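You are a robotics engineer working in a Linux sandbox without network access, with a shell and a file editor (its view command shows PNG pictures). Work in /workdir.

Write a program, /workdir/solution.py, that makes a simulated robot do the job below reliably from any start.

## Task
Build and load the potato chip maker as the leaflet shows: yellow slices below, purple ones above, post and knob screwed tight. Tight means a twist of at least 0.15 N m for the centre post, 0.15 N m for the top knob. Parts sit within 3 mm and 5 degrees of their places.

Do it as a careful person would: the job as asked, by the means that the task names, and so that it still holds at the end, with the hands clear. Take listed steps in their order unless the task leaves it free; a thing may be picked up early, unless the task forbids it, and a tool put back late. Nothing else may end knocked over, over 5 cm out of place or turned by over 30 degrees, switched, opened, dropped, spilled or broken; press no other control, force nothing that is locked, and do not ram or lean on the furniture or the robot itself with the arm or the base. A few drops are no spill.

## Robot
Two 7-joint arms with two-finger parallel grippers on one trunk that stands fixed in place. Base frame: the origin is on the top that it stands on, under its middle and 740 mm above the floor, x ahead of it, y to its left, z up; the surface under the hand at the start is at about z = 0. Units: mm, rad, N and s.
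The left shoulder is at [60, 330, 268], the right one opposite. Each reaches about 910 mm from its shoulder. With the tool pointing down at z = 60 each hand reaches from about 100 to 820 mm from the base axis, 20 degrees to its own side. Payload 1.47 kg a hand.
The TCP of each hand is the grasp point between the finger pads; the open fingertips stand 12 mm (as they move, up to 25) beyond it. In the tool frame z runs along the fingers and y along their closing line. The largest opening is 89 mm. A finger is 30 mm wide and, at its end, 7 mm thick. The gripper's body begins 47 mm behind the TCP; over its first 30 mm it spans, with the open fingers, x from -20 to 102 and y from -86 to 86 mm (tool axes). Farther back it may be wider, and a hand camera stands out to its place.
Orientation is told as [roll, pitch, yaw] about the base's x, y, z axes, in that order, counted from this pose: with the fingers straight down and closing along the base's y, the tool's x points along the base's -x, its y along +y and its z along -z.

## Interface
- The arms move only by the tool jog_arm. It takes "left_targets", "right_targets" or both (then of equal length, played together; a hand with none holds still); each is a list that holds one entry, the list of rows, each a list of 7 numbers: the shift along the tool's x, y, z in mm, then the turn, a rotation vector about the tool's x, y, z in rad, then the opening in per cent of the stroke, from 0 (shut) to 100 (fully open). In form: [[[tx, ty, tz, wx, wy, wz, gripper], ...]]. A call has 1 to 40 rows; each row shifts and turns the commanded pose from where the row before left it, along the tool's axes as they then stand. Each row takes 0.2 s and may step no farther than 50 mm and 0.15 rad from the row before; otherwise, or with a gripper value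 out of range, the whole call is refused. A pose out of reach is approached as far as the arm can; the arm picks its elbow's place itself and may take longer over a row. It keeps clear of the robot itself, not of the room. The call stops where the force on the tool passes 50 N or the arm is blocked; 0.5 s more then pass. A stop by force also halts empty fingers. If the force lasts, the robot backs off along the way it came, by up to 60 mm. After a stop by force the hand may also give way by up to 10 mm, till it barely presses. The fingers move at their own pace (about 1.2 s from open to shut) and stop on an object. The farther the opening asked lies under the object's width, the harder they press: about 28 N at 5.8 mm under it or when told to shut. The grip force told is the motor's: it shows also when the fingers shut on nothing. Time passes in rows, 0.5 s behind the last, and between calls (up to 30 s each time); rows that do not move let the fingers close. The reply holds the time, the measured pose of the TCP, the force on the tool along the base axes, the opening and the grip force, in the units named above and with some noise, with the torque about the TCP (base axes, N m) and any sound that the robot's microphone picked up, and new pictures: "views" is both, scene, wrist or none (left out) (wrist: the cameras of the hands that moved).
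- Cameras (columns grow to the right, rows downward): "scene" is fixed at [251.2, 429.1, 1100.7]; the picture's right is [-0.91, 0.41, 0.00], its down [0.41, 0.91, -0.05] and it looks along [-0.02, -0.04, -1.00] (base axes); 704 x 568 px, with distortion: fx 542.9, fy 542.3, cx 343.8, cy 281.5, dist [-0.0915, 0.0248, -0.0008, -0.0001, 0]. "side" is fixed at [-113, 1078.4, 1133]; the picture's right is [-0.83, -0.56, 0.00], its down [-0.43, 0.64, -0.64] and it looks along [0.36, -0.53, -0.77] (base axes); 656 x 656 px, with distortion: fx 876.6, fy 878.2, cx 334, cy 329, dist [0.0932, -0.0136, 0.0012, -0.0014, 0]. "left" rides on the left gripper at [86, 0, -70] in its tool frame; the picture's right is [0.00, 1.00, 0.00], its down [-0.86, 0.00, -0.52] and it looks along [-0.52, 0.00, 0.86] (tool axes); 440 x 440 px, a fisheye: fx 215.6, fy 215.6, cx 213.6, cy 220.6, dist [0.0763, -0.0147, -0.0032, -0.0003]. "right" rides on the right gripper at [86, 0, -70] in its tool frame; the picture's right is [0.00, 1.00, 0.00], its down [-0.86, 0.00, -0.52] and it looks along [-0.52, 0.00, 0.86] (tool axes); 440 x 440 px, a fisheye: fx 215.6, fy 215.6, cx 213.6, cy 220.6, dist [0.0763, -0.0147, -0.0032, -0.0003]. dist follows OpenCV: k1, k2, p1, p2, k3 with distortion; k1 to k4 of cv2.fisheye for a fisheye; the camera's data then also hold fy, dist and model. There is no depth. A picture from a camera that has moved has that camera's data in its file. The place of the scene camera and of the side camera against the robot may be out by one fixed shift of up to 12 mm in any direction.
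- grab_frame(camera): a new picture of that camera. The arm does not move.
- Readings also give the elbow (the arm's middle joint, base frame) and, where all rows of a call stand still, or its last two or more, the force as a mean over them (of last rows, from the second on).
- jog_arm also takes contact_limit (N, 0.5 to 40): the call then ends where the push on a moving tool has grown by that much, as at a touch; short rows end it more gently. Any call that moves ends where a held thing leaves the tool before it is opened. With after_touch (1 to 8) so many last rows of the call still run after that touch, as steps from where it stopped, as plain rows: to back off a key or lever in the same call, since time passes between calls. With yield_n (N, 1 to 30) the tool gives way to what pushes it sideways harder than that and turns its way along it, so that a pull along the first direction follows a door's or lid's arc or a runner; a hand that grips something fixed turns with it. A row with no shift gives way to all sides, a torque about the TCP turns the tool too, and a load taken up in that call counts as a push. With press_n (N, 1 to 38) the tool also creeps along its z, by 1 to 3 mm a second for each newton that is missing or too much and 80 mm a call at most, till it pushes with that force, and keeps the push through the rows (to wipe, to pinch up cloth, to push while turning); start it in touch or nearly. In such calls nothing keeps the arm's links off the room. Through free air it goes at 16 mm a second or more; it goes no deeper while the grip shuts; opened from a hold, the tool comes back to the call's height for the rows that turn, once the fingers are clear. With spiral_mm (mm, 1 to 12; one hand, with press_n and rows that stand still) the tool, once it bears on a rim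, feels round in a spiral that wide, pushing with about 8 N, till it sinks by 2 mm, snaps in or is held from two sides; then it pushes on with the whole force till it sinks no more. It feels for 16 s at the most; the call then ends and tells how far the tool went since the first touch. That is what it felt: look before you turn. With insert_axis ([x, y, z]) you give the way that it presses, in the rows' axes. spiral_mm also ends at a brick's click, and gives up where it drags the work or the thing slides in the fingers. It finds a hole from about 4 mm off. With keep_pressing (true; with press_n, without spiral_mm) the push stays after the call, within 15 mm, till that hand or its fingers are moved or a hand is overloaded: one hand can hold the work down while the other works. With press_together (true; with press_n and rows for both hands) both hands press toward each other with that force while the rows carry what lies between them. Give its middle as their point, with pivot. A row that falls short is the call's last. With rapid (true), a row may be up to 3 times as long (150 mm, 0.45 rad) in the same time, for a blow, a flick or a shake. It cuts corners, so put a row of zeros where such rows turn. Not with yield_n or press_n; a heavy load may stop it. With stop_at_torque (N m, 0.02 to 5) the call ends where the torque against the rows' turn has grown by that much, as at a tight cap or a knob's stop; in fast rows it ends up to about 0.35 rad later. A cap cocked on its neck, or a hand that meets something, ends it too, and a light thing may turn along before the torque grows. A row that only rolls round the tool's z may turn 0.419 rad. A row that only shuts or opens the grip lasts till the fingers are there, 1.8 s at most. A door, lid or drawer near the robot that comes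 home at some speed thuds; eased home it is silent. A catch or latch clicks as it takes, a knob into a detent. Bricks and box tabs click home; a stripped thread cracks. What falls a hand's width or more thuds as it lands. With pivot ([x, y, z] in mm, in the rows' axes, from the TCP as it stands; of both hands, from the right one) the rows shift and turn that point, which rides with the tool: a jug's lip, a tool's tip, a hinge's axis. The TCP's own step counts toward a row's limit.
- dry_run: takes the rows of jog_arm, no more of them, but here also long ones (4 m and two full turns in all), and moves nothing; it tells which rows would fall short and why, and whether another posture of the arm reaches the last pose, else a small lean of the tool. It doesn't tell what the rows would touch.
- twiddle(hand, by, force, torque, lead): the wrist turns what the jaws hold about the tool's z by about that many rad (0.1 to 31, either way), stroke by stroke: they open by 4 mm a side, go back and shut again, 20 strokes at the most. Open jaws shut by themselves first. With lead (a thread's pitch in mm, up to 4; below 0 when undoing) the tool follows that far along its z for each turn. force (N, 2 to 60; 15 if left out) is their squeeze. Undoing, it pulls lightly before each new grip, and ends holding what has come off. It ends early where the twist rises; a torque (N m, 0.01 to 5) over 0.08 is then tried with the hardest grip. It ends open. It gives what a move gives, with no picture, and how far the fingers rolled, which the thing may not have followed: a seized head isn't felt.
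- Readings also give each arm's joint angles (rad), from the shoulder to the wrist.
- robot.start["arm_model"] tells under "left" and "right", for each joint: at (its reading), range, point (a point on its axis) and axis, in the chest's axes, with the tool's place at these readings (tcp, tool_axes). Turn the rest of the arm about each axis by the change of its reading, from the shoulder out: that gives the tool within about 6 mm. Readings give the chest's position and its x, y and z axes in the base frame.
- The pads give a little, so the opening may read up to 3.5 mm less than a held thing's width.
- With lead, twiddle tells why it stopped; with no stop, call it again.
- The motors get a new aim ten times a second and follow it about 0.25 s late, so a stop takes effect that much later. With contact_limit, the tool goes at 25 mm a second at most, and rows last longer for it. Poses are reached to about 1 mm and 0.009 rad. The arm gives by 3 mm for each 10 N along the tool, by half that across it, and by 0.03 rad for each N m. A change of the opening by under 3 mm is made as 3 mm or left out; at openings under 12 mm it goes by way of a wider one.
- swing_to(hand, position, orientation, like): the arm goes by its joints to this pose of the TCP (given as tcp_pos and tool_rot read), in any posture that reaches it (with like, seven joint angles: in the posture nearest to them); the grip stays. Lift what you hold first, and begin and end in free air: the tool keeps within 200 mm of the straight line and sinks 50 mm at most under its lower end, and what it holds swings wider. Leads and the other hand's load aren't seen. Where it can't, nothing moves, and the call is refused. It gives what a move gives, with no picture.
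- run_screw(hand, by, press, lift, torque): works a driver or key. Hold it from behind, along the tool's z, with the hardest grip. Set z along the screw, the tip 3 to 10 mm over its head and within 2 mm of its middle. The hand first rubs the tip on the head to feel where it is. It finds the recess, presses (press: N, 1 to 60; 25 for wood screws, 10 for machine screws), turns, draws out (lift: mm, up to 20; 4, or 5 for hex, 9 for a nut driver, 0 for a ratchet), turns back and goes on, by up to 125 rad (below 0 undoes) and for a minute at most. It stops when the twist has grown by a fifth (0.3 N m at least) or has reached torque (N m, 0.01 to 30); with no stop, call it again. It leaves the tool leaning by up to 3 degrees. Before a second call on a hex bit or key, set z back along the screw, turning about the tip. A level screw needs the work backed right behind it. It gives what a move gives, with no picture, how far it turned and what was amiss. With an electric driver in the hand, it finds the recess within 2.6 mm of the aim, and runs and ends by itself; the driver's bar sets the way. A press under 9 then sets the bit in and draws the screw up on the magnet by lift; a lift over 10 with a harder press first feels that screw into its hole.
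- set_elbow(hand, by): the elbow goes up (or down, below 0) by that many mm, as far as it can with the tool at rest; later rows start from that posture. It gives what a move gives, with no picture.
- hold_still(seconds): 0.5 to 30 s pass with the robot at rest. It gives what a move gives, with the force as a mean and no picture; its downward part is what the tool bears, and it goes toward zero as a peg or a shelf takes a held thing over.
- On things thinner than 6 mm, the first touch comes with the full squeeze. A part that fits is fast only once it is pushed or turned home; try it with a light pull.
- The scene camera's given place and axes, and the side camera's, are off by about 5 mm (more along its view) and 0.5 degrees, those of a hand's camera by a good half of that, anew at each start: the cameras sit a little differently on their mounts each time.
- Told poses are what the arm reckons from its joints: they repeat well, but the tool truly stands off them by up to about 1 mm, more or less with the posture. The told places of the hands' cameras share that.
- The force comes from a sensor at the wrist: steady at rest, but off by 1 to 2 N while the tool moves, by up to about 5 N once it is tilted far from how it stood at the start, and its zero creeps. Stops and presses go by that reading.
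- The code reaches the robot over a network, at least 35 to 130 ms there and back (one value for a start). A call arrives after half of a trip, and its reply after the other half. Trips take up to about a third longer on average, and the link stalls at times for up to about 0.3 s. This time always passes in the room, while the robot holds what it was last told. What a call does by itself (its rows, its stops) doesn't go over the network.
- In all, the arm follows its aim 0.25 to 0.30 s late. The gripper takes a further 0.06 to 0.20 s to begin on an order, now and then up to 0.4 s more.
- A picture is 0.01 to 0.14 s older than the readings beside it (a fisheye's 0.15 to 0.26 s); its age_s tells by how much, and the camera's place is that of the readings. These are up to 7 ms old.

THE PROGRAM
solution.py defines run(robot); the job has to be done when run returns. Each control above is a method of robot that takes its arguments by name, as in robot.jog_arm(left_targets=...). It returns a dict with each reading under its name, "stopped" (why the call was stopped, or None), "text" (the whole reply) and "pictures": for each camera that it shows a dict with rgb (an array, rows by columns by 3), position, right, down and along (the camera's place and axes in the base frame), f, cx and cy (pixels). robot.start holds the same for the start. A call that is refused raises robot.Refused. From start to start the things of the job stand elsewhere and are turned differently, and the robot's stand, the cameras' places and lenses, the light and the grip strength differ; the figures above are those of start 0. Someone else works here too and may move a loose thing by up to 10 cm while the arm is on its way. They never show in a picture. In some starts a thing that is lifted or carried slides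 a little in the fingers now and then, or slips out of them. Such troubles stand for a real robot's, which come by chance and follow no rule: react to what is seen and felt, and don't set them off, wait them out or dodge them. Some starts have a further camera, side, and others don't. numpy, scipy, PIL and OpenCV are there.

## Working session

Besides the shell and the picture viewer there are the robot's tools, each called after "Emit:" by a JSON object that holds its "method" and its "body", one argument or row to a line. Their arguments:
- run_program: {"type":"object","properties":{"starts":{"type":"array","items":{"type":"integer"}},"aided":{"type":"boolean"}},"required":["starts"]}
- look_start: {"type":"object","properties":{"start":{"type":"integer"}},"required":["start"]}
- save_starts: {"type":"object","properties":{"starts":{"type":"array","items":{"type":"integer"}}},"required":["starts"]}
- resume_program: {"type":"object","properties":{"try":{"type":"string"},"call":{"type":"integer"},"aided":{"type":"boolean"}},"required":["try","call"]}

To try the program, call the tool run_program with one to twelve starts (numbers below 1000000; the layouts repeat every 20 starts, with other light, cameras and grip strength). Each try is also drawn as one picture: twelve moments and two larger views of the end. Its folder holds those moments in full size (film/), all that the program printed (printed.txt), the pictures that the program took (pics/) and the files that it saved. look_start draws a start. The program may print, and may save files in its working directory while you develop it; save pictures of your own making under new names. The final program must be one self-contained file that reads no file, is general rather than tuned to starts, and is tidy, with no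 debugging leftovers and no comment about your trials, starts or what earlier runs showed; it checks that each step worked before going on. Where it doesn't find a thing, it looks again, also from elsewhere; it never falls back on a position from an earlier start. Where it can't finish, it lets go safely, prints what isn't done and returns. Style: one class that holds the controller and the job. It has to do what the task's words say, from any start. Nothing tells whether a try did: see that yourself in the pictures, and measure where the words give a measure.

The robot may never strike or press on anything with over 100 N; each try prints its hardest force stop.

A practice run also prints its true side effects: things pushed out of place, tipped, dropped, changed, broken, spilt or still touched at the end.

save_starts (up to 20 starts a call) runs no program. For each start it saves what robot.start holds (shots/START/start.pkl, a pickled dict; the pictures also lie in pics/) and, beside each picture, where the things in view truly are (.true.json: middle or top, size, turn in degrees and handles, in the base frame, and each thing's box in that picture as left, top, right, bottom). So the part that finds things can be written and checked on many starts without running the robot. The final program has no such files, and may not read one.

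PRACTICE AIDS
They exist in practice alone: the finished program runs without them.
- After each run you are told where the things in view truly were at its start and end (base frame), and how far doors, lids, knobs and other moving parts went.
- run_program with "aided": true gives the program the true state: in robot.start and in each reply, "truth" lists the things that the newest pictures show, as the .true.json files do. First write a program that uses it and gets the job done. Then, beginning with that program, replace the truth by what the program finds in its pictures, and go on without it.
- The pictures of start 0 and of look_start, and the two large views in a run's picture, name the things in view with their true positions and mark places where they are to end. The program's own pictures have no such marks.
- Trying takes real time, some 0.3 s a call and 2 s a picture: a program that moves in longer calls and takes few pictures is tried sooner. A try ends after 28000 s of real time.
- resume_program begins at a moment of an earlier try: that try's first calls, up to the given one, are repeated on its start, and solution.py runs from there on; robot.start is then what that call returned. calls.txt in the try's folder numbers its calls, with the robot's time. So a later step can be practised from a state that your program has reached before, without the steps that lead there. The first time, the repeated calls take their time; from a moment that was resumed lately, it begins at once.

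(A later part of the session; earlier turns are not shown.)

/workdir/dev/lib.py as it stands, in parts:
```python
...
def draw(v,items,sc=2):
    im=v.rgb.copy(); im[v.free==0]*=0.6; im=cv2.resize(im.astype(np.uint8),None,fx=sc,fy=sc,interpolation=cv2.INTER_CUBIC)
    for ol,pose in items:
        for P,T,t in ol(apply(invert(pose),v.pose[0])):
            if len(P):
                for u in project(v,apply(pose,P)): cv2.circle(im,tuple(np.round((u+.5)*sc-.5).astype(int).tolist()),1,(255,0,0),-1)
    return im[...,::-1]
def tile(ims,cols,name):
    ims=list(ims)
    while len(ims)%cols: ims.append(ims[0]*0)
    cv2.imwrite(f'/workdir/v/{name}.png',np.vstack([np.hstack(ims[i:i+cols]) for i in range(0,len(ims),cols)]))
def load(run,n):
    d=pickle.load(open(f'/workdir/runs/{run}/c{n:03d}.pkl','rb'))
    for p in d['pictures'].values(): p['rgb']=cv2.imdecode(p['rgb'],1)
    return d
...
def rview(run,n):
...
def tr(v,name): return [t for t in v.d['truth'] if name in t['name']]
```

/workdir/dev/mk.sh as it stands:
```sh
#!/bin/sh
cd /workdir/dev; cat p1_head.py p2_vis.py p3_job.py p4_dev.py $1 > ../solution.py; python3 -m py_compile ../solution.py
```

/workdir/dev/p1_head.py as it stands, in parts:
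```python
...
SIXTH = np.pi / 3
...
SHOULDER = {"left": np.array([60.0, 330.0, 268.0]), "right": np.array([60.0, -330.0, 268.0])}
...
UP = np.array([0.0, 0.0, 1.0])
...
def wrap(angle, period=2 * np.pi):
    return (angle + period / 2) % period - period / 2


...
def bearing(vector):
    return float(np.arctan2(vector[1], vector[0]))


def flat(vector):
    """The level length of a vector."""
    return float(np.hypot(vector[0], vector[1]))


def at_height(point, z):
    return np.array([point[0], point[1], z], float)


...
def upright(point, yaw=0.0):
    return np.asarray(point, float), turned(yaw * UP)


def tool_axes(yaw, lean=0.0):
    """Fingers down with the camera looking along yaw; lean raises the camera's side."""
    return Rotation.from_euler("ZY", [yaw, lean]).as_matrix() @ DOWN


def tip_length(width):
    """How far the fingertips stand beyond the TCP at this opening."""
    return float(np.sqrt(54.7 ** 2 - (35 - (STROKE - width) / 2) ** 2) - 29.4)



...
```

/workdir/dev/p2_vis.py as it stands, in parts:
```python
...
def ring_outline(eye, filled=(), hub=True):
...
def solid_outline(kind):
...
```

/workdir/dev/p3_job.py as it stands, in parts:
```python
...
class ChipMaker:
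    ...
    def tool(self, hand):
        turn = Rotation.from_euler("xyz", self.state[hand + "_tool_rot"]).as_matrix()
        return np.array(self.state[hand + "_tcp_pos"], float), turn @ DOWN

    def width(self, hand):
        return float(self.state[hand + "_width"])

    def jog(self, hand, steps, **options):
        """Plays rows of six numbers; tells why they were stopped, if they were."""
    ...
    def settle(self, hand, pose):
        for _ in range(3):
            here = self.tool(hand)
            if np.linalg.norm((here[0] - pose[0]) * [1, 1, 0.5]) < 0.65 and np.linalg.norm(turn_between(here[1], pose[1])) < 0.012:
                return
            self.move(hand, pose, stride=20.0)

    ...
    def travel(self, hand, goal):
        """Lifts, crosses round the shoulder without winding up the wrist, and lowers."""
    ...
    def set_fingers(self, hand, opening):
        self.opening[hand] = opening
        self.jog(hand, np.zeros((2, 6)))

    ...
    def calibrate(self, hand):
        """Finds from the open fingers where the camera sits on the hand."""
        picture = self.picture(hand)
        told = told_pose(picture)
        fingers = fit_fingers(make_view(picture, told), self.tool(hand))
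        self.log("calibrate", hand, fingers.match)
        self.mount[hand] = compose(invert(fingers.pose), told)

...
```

```bash
cd /workdir && cat > dev/sl.py <<'EOF'
from lib import *
import sys
run=sys.argv[1]
for n in map(int,sys.argv[2:]):
    d=load(run,n); T=d['truth']; di=[t for t in T if 'dish' in t['name']][0]
    print(n,'dish',di)
    for rg in [t for t in T if 'ring' in t['name'] and flat(np.subtract(t['centre'],di['centre']))<20]:
      print('  ',rg)
      for t in T:
        o=np.subtract(t['centre'],rg['centre'])
        if 'slice' in t['name'] and flat(o)<100 and -10<o[2]<40:
            print('    r %.1f lat %.1f z %.1f yaw %.0f tilt'%(flat(o),50*wrap(bearing(o)-np.radians(rg['yaw']),SIXTH),o[2],wrap(t['yaw']-rg['yaw'],60)),t['tilt'],t['size'],t['centre'])
EOF
cd dev; python3 sl.py 007_start4 116 145 162; cat ../runs/007_start4/calls.txt | tail -8 | cut -c1-250
```

```text
116 dish {'name': 'drip dish', 'centre': [342.0, 1.0, 21.0], 'size': [190.0, 190.0, 41.0], 'yaw': -159.0, 'tilt': 0, 'foot_top_z': [0.0, 41.0]}
   {'name': 'slotted ring', 'centre': [342.0, 1.0, 19.0], 'size': [152.0, 152.0, 18.0], 'yaw': -19.0, 'tilt': 0, 'foot_top_z': [10.0, 28.0]}
    r 51.7 lat 0.1 z 16.0 yaw 0 tilt 9 [44.0, 3.0, 44.0] [381.0, 35.0, 35.0]
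    r 50.9 lat -0.4 z 16.0 yaw 0 tilt 8 [44.0, 3.0, 44.0] [390.0, -16.0, 35.0]
    r 52.0 lat 0.1 z 16.0 yaw 0 tilt 8 [44.0, 3.0, 44.0] [352.0, -50.0, 35.0]
    r 51.0 lat 0.7 z 16.0 yaw 1 tilt 5 [44.0, 3.0, 44.0] [304.0, -33.0, 35.0]
    r 47.4 lat 0.5 z 16.0 yaw 0 tilt 6 [44.0, 3.0, 44.0] [297.0, 16.0, 35.0]
    r 47.9 lat -0.1 z 16.0 yaw 0 tilt 6 [44.0, 3.0, 44.0] [333.0, 48.0, 35.0]
145 dish {'name': 'drip dish', 'centre': [344.0, 0.0, 21.0], 'size': [190.0, 190.0, 41.0], 'yaw': -167.0, 'tilt': 0, 'foot_top_z': [0.0, 41.0]}
   {'name': 'slotted ring', 'centre': [344.0, 0.0, 19.0], 'size': [152.0, 152.0, 18.0], 'yaw': -26.0, 'tilt': 0, 'foot_top_z': [10.0, 28.0]}
    r 52.5 lat -2.6 z 16.0 yaw -1 tilt 10 [44.0, 3.0, 44.0] [389.0, 27.0, 35.0]
    r 51.4 lat -0.5 z 16.0 yaw 0 tilt 8 [44.0, 3.0, 44.0] [390.0, -23.0, 35.0]
    r 51.4 lat 2.4 z 16.0 yaw -2 tilt 12 [44.0, 3.0, 44.0] [350.0, -51.0, 35.0]
    r 47.5 lat -3.2 z 16.0 yaw -1 tilt 11 [44.0, 3.0, 44.0] [303.0, -24.0, 35.0]
    r 48.4 lat -3.3 z 16.0 yaw -2 tilt 12 [44.0, 3.0, 44.0] [302.0, 24.0, 35.0]
    r 48.0 lat -2.4 z 16.0 yaw -1 tilt 9 [44.0, 3.0, 44.0] [343.0, 48.0, 35.0]
162 dish {'name': 'drip dish', 'centre': [344.0, 0.0, 21.0], 'size': [190.0, 190.0, 41.0], 'yaw': -167.0, 'tilt': 0, 'foot_top_z': [0.0, 41.0]}
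   {'name': 'slotted ring', 'centre': [344.0, -1.0, 95.0], 'size': [152.0, 152.0, 18.0], 'yaw': -19.0, 'tilt': 0, 'foot_top_z': [86.0, 104.0]}
   {'name': 'slotted ring', 'centre': [344.0, 0.0, 19.0], 'size': [152.0, 152.0, 18.0], 'yaw': -26.0, 'tilt': 0, 'foot_top_z': [10.0, 28.0]}
    r 52.5 lat -2.6 z 16.0 yaw -1 tilt 10 [44.0, 3.0, 44.0] [389.0, 27.0, 35.0]
    r 51.4 lat -0.5 z 16.0 yaw 0 tilt 8 [44.0, 3.0, 44.0] [390.0, -23.0, 35.0]
    r 51.4 lat 2.4 z 16.0 yaw -2 tilt 12 [44.0, 3.0, 44.0] [350.0, -51.0, 35.0]
    r 47.5 lat -3.2 z 16.0 yaw -1 tilt 11 [44.0, 3.0, 44.0] [303.0, -24.0, 35.0]
    r 48.4 lat -3.3 z 16.0 yaw -2 tilt 12 [44.0, 3.0, 44.0] [302.0, 24.0, 35.0]
    r 48.0 lat -2.4 z 16.0 yaw -1 tilt 9 [44.0, 3.0, 44.0] [343.0, 48.0, 35.0]
163 382.8 s jog_arm
164 384.2 s jog_arm
165 385.9 s jog_arm
166 390.7 s jog_arm
167 391.8 s jog_arm
168 392.9 s jog_arm
169 397.6 s jog_arm
170 399.1 s jog_arm
```

View /workdir/runs/007_start4/film.png

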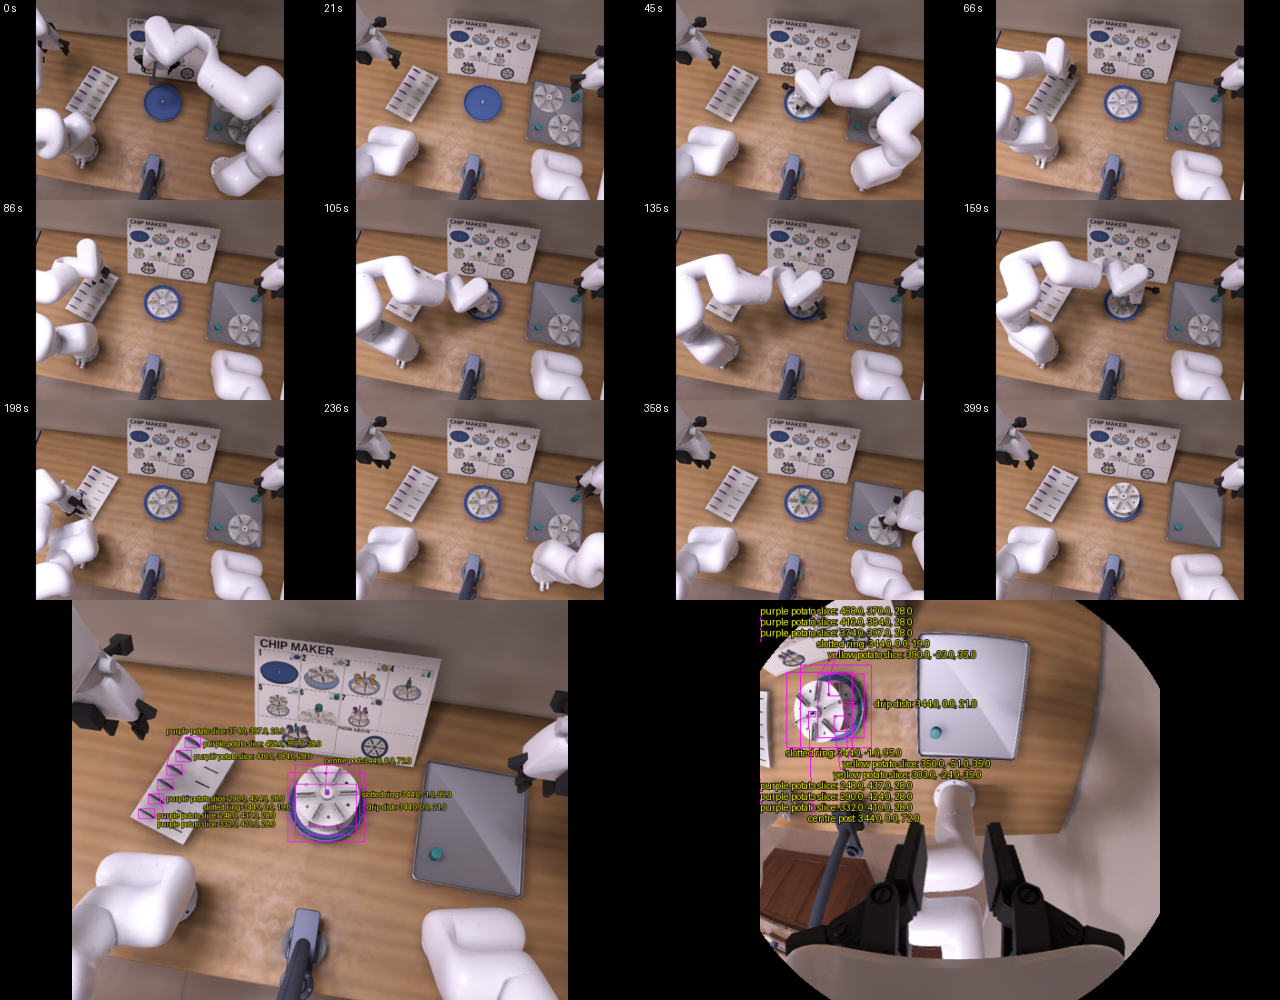

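```bash
cd /workdir && cat > dev/x1.py <<'EOF'

def dev_hook(job):
    def run():
        h='right'; L=job.log; job.opening[h]=0; job.calibrate('left')
        def show(tag):
            s=job.state; L(tag,job.tool(h)[0],s[h+'_tool_rot'],'F',s[h+'_contact_force'],'M',s[h+'_moment'],job.width(h))
        def pic():
            d=job.robot.grab_frame(camera='right'); L('   T',[(t['name'][:6],t['centre'],t['yaw'],t['tilt']) for t in d['truth'] if flat(np.subtract(t['centre'],[343,0,0]))<90])
        total=1.68; c=np.array([342.6,1.0,0]); pic()
        yaw0=bearing(c-SHOULDER[h])+np.pi+1.5
        def regrip():
            job.set_fingers(h,36); z=85+9-total*3/6.283
            job.travel(h,(at_height(c,z),tool_axes(yaw0))); job.settle(h,(at_height(c,z),tool_axes(yaw0))); job.set_fingers(h,0); show('grip')
        for k in range(5):
            regrip()
            job.jog(h,[[0,0,0,0,0,0.2]]*15,press_n=8,stop_at_torque=0.2); total+=3; show(f'stroke {total}'); pic()
        regrip()
        for k in range(50):
            job.jog(h,[[0,0,0,0,0,0.03]]*2,press_n=20,keep_pressing=True); total+=.06; show(f'{total:.2f}')
            if k%6==5: pic()
        pic()
    job.run=run
EOF
dev/mk.sh x1.py
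```

```text
(no output)
```

Emit:
{"method": "resume_program", "body": {
  "try": "007_start4",
  "call": 134,
  "aided": true
}}

```text
start 4: the program ran to its end; ended at 398 s after 99 calls; force stops 0; side effects: ch post is still touched; picture: runs/008_start4/film.png
truly, at the start (base frame, mm): drip dish middle [342.0, 1.0, 21.0], turned -159.0 degrees; slotted ring middle [269.0, -412.0, 13.0], turned -92.0 degrees; yellow potato slice middle [224.0, 361.0, 28.0], turned -108.0 degrees; yellow potato slice middle [266.0, 348.0, 28.0], turned -108.0 degrees; yellow potato slice middle [308.0, 334.0, 28.0], turned -108.0 degrees; yellow potato slice middle [350.0, 321.0, 28.0], turned -108.0 degrees; yellow potato slice middle [391.0, 307.0, 28.0], turned -108.0 degrees; yellow potato slice middle [433.0, 294.0, 28.0], turned -108.0 degrees; slotted ring middle [422.0, -327.0, 13.0], turned -92.0 degrees; purple potato slice middle [248.0, 437.0, 28.0], turned -108.0 degrees; purple potato slice middle [290.0, 424.0, 28.0], turned -108.0 degrees; purple potato slice middle [332.0, 410.0, 28.0], turned -108.0 degrees; purple potato slice middle [374.0, 397.0, 28.0], turned -108.0 degrees; purple potato slice middle [416.0, 384.0, 28.0], turned -108.0 degrees; purple potato slice middle [458.0, 370.0, 28.0], turned -108.0 degrees; centre post middle [432.0, -458.0, 49.0], turned 88.0 degrees
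truly, at the end (base frame, mm): drip dish middle [344.0, 1.0, 21.0], turned -158.0 degrees; slotted ring middle [269.0, -412.0, 13.0], turned -92.0 degrees; yellow potato slice middle [382.0, 36.0, 35.0], turned -138.0 degrees; yellow potato slice middle [392.0, -15.0, 35.0], turned 162.0 degrees; yellow potato slice middle [357.0, -49.0, 35.0], turned 101.0 degrees; yellow potato slice middle [308.0, -31.0, 35.0], turned 42.0 degrees; yellow potato slice middle [298.0, 16.0, 35.0], turned 162.0 degrees; yellow potato slice middle [334.0, 48.0, 35.0], turned 102.0 degrees; slotted ring middle [344.0, 1.0, 19.0], turned -18.0 degrees; purple potato slice middle [248.0, 437.0, 28.0], turned -108.0 degrees; purple potato slice middle [290.0, 424.0, 28.0], turned -108.0 degrees; purple potato slice middle [332.0, 410.0, 28.0], turned -108.0 degrees; purple potato slice middle [374.0, 397.0, 28.0], turned -108.0 degrees; purple potato slice middle [416.0, 384.0, 28.0], turned -108.0 degrees; purple potato slice middle [458.0, 370.0, 28.0], turned -108.0 degrees; centre post middle [344.0, 1.0, 72.0], turned 170.0 degrees
```

```bash
cd /workdir; grep -v '^      truth' runs/008_start4/log.txt | sed "s/('yellow', [^)]*, \([0-9]*\))/y\1/g" | cut -c1-250
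```

```text
[1 258.5] calibrate left 0.74
[2 258.5]    T [('drip d', [344.0, 1.0, 21.0], -158.0, 0), y9, y8, y11, y5, y6, y6, ('slotte', [344.0, 1.0, 20.0], -18.0, 0), ('centre', [344.0, 1.0, 81.0], 82.0, 1)]
[7 270.4] grip [343.2   1.7  93.2] [0.0, 0.002, -0.778] F [0.7, 1.1, 0.3] M [0.02, -0.07, -0.01] 26.8
[8 274.0] stroke 4.68 [345.    0.1  91.8] [0.0, 0.004, 2.506] F [1.8, -5.6, 7.7] M [-0.01, 0.1, 0.03] 26.8
[9 274.0]    T [('drip d', [344.0, 1.0, 21.0], -158.0, 0), y9, y8, y12, y5, y6, y6, ('slotte', [344.0, 1.0, 19.0], -18.0, 0), ('centre', [344.0, 1.0, 79.0], -91.0, 0)]
[13 284.7] grip [342.7   1.2  92.1] [0.003, 0.0, -0.78] F [1.5, 1.5, 0.8] M [0.03, -0.06, -0.01] 26.8
[14 288.3] stroke 7.68 [344.5   0.   91. ] [0.0, 0.003, 2.506] F [2.6, -2.4, 6.5] M [-0.08, 0.07, 0.02] 26.8
[15 288.3]    T [('drip d', [344.0, 0.0, 21.0], -158.0, 0), y9, y8, y12, y5, y6, y6, ('slotte', [344.0, 1.0, 19.0], -18.0, 0), ('centre', [344.0, 0.0, 78.0], 98.0, 0)]
[19 298.4] grip [342.7   1.5  89.5] [0.001, 0.002, -0.771] F [0.2, -0.2, 0.7] M [0.04, 0.0, 0.01] 26.8
[20 302.0] stroke 10.68 [344.7  -0.2  88.1] [0.002, 0.003, 2.508] F [1.4, -3.8, 6.7] M [-0.04, 0.03, 0.02] 26.8
[21 302.0]    T [('drip d', [344.0, 0.0, 21.0], -158.0, 0), y9, y8, y12, y5, y6, y6, ('slotte', [344.0, 1.0, 19.0], -18.0, 0), ('centre', [344.0, 0.0, 76.0], -74.0, 0)]
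[25 312.4] grip [342.8   1.   89.2] [0.002, 0.004, -0.78] F [0.6, 0.7, 0.5] M [0.06, -0.05, -0.04] 26.8
[26 316.1] stroke 13.68 [344.5  -0.1  87.5] [0.0, 0.005, 2.505] F [-0.3, -3.6, 7.8] M [-0.01, 0.0, 0.01] 26.8
[27 316.1]    T [('drip d', [344.0, 0.0, 21.0], -158.0, 0), y9, y8, y12, y5, y6, y6, ('slotte', [344.0, 0.0, 19.0], -18.0, 0), ('centre', [344.0, 0.0, 75.0], 114.0, 0)]
[33 327.9] grip [342.8   1.3  88.2] [0.0, 0.002, -0.772] F [-0.8, -1.0, 0.5] M [0.05, -0.05, -0.01] 26.8
[34 331.5] stroke 16.68 [344.6  -0.2  86.8] [0.0, 0.004, 2.512] F [0.9, -6.6, 7.2] M [0.06, 0.01, 0.02] 26.8
[35 331.5]    T [('drip d', [344.0, 0.0, 21.0], -158.0, 0), y9, y8, y12, y5, y6, y6, ('slotte', [344.0, 1.0, 19.0], -18.0, 0), ('centre', [344.0, 0.0, 74.0], -58.0, 0)]
[40 342.8] grip [342.8   1.2  86.5] [0.002, -0.007, -0.777] F [0.0, -0.1, 0.4] M [0.01, -0.01, 0.01] 26.5
[41 343.9] 16.74 [342.9   1.3  86.4] [0.0, -0.007, -0.836] F [-7.3, -9.3, 22.6] M [-0.06, 0.19, 0.01] 26.5
[42 344.9] 16.80 [342.9   1.4  86.4] [0.0, -0.008, -0.896] F [-5.6, -7.1, 17.9] M [-0.08, 0.18, 0.02] 26.5
[43 346.0] 16.86 [343.    1.4  86.3] [0.0, -0.009, -0.956] F [-6.7, -8.1, 20.3] M [-0.05, 0.17, 0.0] 26.5
[44 347.1] 16.92 [343.1   1.5  86.3] [0.0, -0.009, -1.014] F [-7.0, -8.0, 20.2] M [-0.07, 0.16, -0.01] 26.5
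[45 348.1] 16.98 [343.1   1.5  86.3] [0.0, -0.009, -1.079] F [-6.7, -7.7, 20.0] M [-0.09, 0.14, 0.01] 26.5
[46 349.2] 17.04 [343.2   1.6  86.2] [0.0, -0.008, -1.134] F [-6.7, -8.0, 20.2] M [-0.08, 0.14, 0.0] 26.5
[47 349.2]    T [('drip d', [344.0, 0.0, 21.0], -158.0, 0), y9, y8, y12, y5, y6, y6, ('slotte', [344.0, 1.0, 19.0], -18.0, 0), ('centre', [344.0, 0.0, 73.0], -79.0, 0)]
[48 350.5] 17.10 [343.2   1.6  86.2] [0.0, -0.009, -1.197] F [-4.7, -7.1, 19.2] M [-0.12, 0.19, 0.02] 26.5
[49 351.6] 17.16 [343.3   1.6  86.1] [0.0, -0.009, -1.257] F [-4.9, -7.3, 19.2] M [-0.06, 0.18, 0.0] 26.5
[50 352.6] 17.22 [343.4   1.5  85.9] [0.0, -0.009, -1.312] F [-4.7, -7.2, 18.9] M [-0.06, 0.19, 0.02] 26.5
[51 353.7] 17.28 [343.4   1.5  85.9] [0.002, -0.008, -1.375] F [-5.4, -8.1, 21.3] M [-0.09, 0.19, 0.01] 26.5
[52 354.7] 17.34 [343.5   1.6  85.8] [0.001, -0.009, -1.435] F [-5.2, -8.1, 21.3] M [-0.11, 0.22, 0.01] 26.5
[53 355.8] 17.40 [343.5   1.6  85.8] [0.002, -0.009, -1.492] F [-5.5, -7.9, 21.3] M [-0.16, 0.17, 0.0] 26.5
[54 355.8]    T [('drip d', [344.0, 1.0, 21.0], -158.0, 0), y9, y8, y12, y5, y6, y6, ('slotte', [344.0, 1.0, 19.0], -18.0, 0), ('centre', [344.0, 1.0, 73.0], -99.0, 0)]
[55 357.0] 17.46 [343.6   1.6  85.8] [0.002, -0.007, -1.553] F [-5.5, -8.0, 20.9] M [-0.12, 0.15, 0.01] 26.5
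[56 358.1] 17.52 [343.7   1.6  85.7] [0.002, -0.007, -1.619] F [-5.5, -8.0, 21.4] M [-0.1, 0.17, 0.0] 26.5
[57 359.1] 17.58 [343.7   1.6  85.7] [0.002, -0.007, -1.677] F [-5.5, -8.0, 21.3] M [-0.13, 0.17, 0.02] 26.5
[58 360.2] 17.64 [343.8   1.6  85.7] [0.002, -0.007, -1.736] F [-4.4, -7.1, 18.8] M [-0.1, 0.17, 0.02] 26.5
[59 361.3] 17.70 [343.8   1.7  85.6] [0.005, -0.007, -1.8] F [-4.5, -7.3, 18.7] M [-0.1, 0.11, 0.01] 26.5
[60 362.3] 17.76 [343.9   1.6  85.6] [0.005, -0.006, -1.859] F [-5.4, -8.0, 21.0] M [-0.1, 0.15, 0.02] 26.5
[61 362.3]    T [('drip d', [344.0, 1.0, 21.0], -158.0, 0), y9, y8, y12, y5, y6, y6, ('slotte', [344.0, 1.0, 19.0], -18.0, 0), ('centre', [344.0, 1.0, 73.0], -120.0, 0)]
[62 363.5] 17.82 [343.9   1.6  85.5] [0.006, -0.005, -1.918] F [-5.3, -8.0, 20.8] M [-0.1, 0.18, 0.02] 26.5
[63 364.6] 17.88 [344.1   1.8  85.4] [0.005, -0.005, -1.978] F [-5.4, -7.8, 21.0] M [-0.11, 0.14, 0.02] 26.5
[64 365.6] 17.94 [344.1   1.8  85.4] [0.006, -0.005, -2.037] F [-5.3, -8.0, 20.9] M [-0.1, 0.17, 0.02] 26.5
[65 366.7] 18.00 [344.2   1.8  85.3] [0.005, -0.005, -2.096] F [-5.4, -7.9, 20.8] M [-0.12, 0.16, 0.02] 26.5
[66 367.8] 18.06 [344.3   1.8  85.3] [0.005, -0.005, -2.157] F [-5.1, -8.0, 21.0] M [-0.07, 0.19, 0.04] 26.5
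[67 368.8] 18.12 [344.3   1.8  85.3] [0.005, -0.005, -2.213] F [-5.4, -7.9, 20.6] M [-0.1, 0.16, 0.02] 26.5
[68 368.8]    T [('drip d', [344.0, 1.0, 21.0], -158.0, 0), y9, y8, y12, y5, y6, y6, ('slotte', [344.0, 1.0, 19.0], -18.0, 0), ('centre', [344.0, 1.0, 73.0], -140.0, 0)]
[69 370.0] 18.18 [344.4   1.8  85.2] [0.005, -0.005, -2.281] F [-5.6, -8.1, 20.9] M [-0.08, 0.15, 0.03] 26.5
[70 371.1] 18.24 [344.4   1.7  85.2] [0.005, -0.005, -2.339] F [-5.4, -8.0, 20.6] M [-0.08, 0.16, 0.03] 26.5
[71 372.1] 18.30 [344.5   1.7  85.2] [0.005, -0.003, -2.398] F [-3.3, -7.3, 19.8] M [-0.11, 0.2, 0.02] 26.5
[72 373.2] 18.36 [344.5   1.7  85.1] [0.005, -0.004, -2.454] F [-3.4, -7.2, 19.6] M [-0.12, 0.19, 0.02] 26.5
[73 374.2] 18.42 [344.5   1.6  85.1] [0.005, -0.004, -2.522] F [-3.5, -6.8, 19.9] M [-0.16, 0.16, 0.02] 26.5
[74 375.4] 18.48 [344.6   1.6  85.1] [0.005, -0.004, -2.574] F [-3.3, -6.7, 19.7] M [-0.16, 0.19, 0.03] 26.5
[75 375.4]    T [('drip d', [344.0, 1.0, 21.0], -158.0, 0), y9, y8, y12, y5, y6, y6, ('slotte', [344.0, 1.0, 19.0], -18.0, 0), ('centre', [344.0, 1.0, 73.0], -161.0, 0)]
[76 376.6] 18.54 [344.6   1.6  85. ] [0.005, -0.001, -2.639] F [-3.2, -7.1, 19.7] M [-0.12, 0.2, 0.03] 26.5
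[77 377.7] 18.60 [344.6   1.5  85. ] [0.006, -0.002, -2.702] F [-3.2, -7.0, 19.8] M [-0.11, 0.19, 0.01] 26.5
[78 378.7] 18.66 [344.8   1.5  85.1] [0.005, -0.002, -2.759] F [-3.2, -7.0, 19.6] M [-0.14, 0.2, 0.03] 26.5
[79 379.8] 18.72 [344.8   1.4  85. ] [0.005, 0.0, -2.82] F [-3.4, -6.9, 19.4] M [-0.12, 0.15, 0.02] 26.5
[80 380.8] 18.78 [344.8   1.4  85. ] [0.005, 0.0, -2.882] F [-3.5, -7.1, 19.7] M [-0.1, 0.13, 0.03] 26.5
[81 381.9] 18.84 [344.8   1.4  85. ] [0.005, 0.002, -2.939] F [-3.3, -7.2, 19.6] M [-0.11, 0.16, 0.02] 26.5
[82 381.9]    T [('drip d', [344.0, 1.0, 21.0], -158.0, 0), y9, y8, y12, y5, y6, y6, ('slotte', [344.0, 1.0, 19.0], -18.0, 0), ('centre', [344.0, 1.0, 73.0], 178.0, 0)]
[83 383.1] 18.90 [344.8   1.3  85. ] [0.006, 0.002, -2.996] F [-3.3, -7.2, 19.6] M [-0.1, 0.14, 0.04] 26.5
[84 384.1] 18.96 [344.9   1.3  84.9] [0.005, 0.005, -3.047] F [-2.9, -7.1, 19.4] M [-0.15, 0.05, 0.26] 26.5
[85 385.2] 19.02 [345.1   1.3  84.6] [0.007, 0.011, -3.105] F [-2.9, -7.3, 18.9] M [-0.14, -0.01, 0.27] 26.5
[86 386.4] 19.08 [345.5   1.1  84.3] [0.007, 0.011, 3.117] F [-2.9, -7.5, 19.2] M [-0.12, 0.11, 0.37] 26.8
[87 387.4] 19.14 [345.8   1.   83.9] [0.005, 0.009, 3.053] F [-1.1, -8.5, 19.3] M [-0.18, 0.05, 0.38] 26.8
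[88 388.4] 19.20 [346.2   0.7  83.7] [0.002, 0.007, 2.99] F [-1.3, -8.6, 19.4] M [-0.24, 0.05, 0.36] 26.8
[89 388.4]    T [('drip d', [344.0, 1.0, 21.0], -158.0, 0), y9, y8, y12, y5, y6, y6, ('slotte', [344.0, 1.0, 19.0], -18.0, 0), ('centre', [344.0, 1.0, 73.0], 171.0, 0)]
[90 389.7] 19.26 [346.5   0.5  83.2] [0.007, 0.01, 2.928] F [-0.7, -8.3, 18.2] M [-0.12, 0.01, 0.27] 26.8
[91 390.7] 19.32 [346.6   0.4  82.6] [0.0, 0.012, 2.871] F [0.5, -8.1, 18.1] M [-0.14, 0.01, 0.3] 26.8
[92 391.8] 19.38 [346.7   0.2  82.1] [0.002, 0.01, 2.812] F [-0.1, -9.2, 19.8] M [-0.11, 0.02, 0.32] 26.5
[93 392.9] 19.44 [346.6  -0.   81.6] [0.0, 0.011, 2.751] F [0.4, -10.6, 18.6] M [-0.19, -0.05, 0.4] 26.5
[94 394.0] 19.50 [346.6  -0.1  81.1] [0.0, 0.012, 2.695] F [-1.7, -11.4, 20.2] M [-0.25, -0.05, 0.49] 26.8
[95 395.1] 19.56 [346.6  -0.2  80.6] [-0.002, 0.012, 2.632] F [-1.7, -10.8, 19.6] M [-0.2, -0.02, 0.38] 26.8
[96 395.1]    T [('drip d', [344.0, 1.0, 21.0], -158.0, 0), y9, y8, y12, y5, y6, y6, ('slotte', [344.0, 1.0, 19.0], -18.0, 0), ('centre', [344.0, 1.0, 72.0], 170.0, 0)]
[97 396.3] 19.62 [346.5  -0.6  80.1] [-0.002, 0.009, 2.571] F [-1.8, -10.5, 19.5] M [-0.25, 0.06, 0.37] 26.8
[98 397.4] 19.68 [346.5  -0.6  79.4] [0.0, 0.007, 2.509] F [-0.3, -10.1, 17.1] M [-0.13, 0.04, 0.29] 26.8
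[99 397.4]    T [('drip d', [344.0, 1.0, 21.0], -158.0, 0), y9, y8, y12, y5, y6, y6, ('slotte', [344.0, 1.0, 19.0], -18.0, 0), ('centre', [344.0, 1.0, 72.0], 170.0, 0)]
cpu 1
```

```bash
cd /workdir && cat > dev/t6.py <<'EOF'
from lib import *
ims=[]
v=rview('007_start4',129); print(v.tool[0],tr(v,'post'))
p=upright(v.tool[0]-(33+tip_length(27)-1.2)*UP)
ims.append(draw(v,[(solid_outline('post'),p)],3)[450:1250,260:1060])
v=rview('007_start4',145); 
ims.append(draw(v,[(lambda e:ring_outline(e,range(6)),upright([344,0,10],np.radians(-26)))],3)[250:1050,260:1060])
v=rview('007_start4',57); 
ims.append(draw(v,[(solid_outline('yellow'),upright(t['centre'],np.radians(t['yaw']))) for t in tr(v,'slice')]+[(rack_outline,upright([341,365.6,0],np.radians(72.4)))],3)[100:900,260:1060])
v=rview('007_start4',55); 
ims.append(draw(v,[(solid_outline('yellow'),upright(t['centre'],np.radians(t['yaw']))) for t in tr(v,'slice')],3)[100:900,260:1060])
tile(ims,2,'a')
EOF
cd dev; python3 t6.py
```

```text
[340.6   0.4 120.2] [{'name': 'centre post', 'centre': [341.0, 1.0, 107.0], 'size': [27.0, 27.0, 89.0], 'yaw': 178.0, 'tilt': 1, 'foot_top_z': [63.0, 152.0]}]
```

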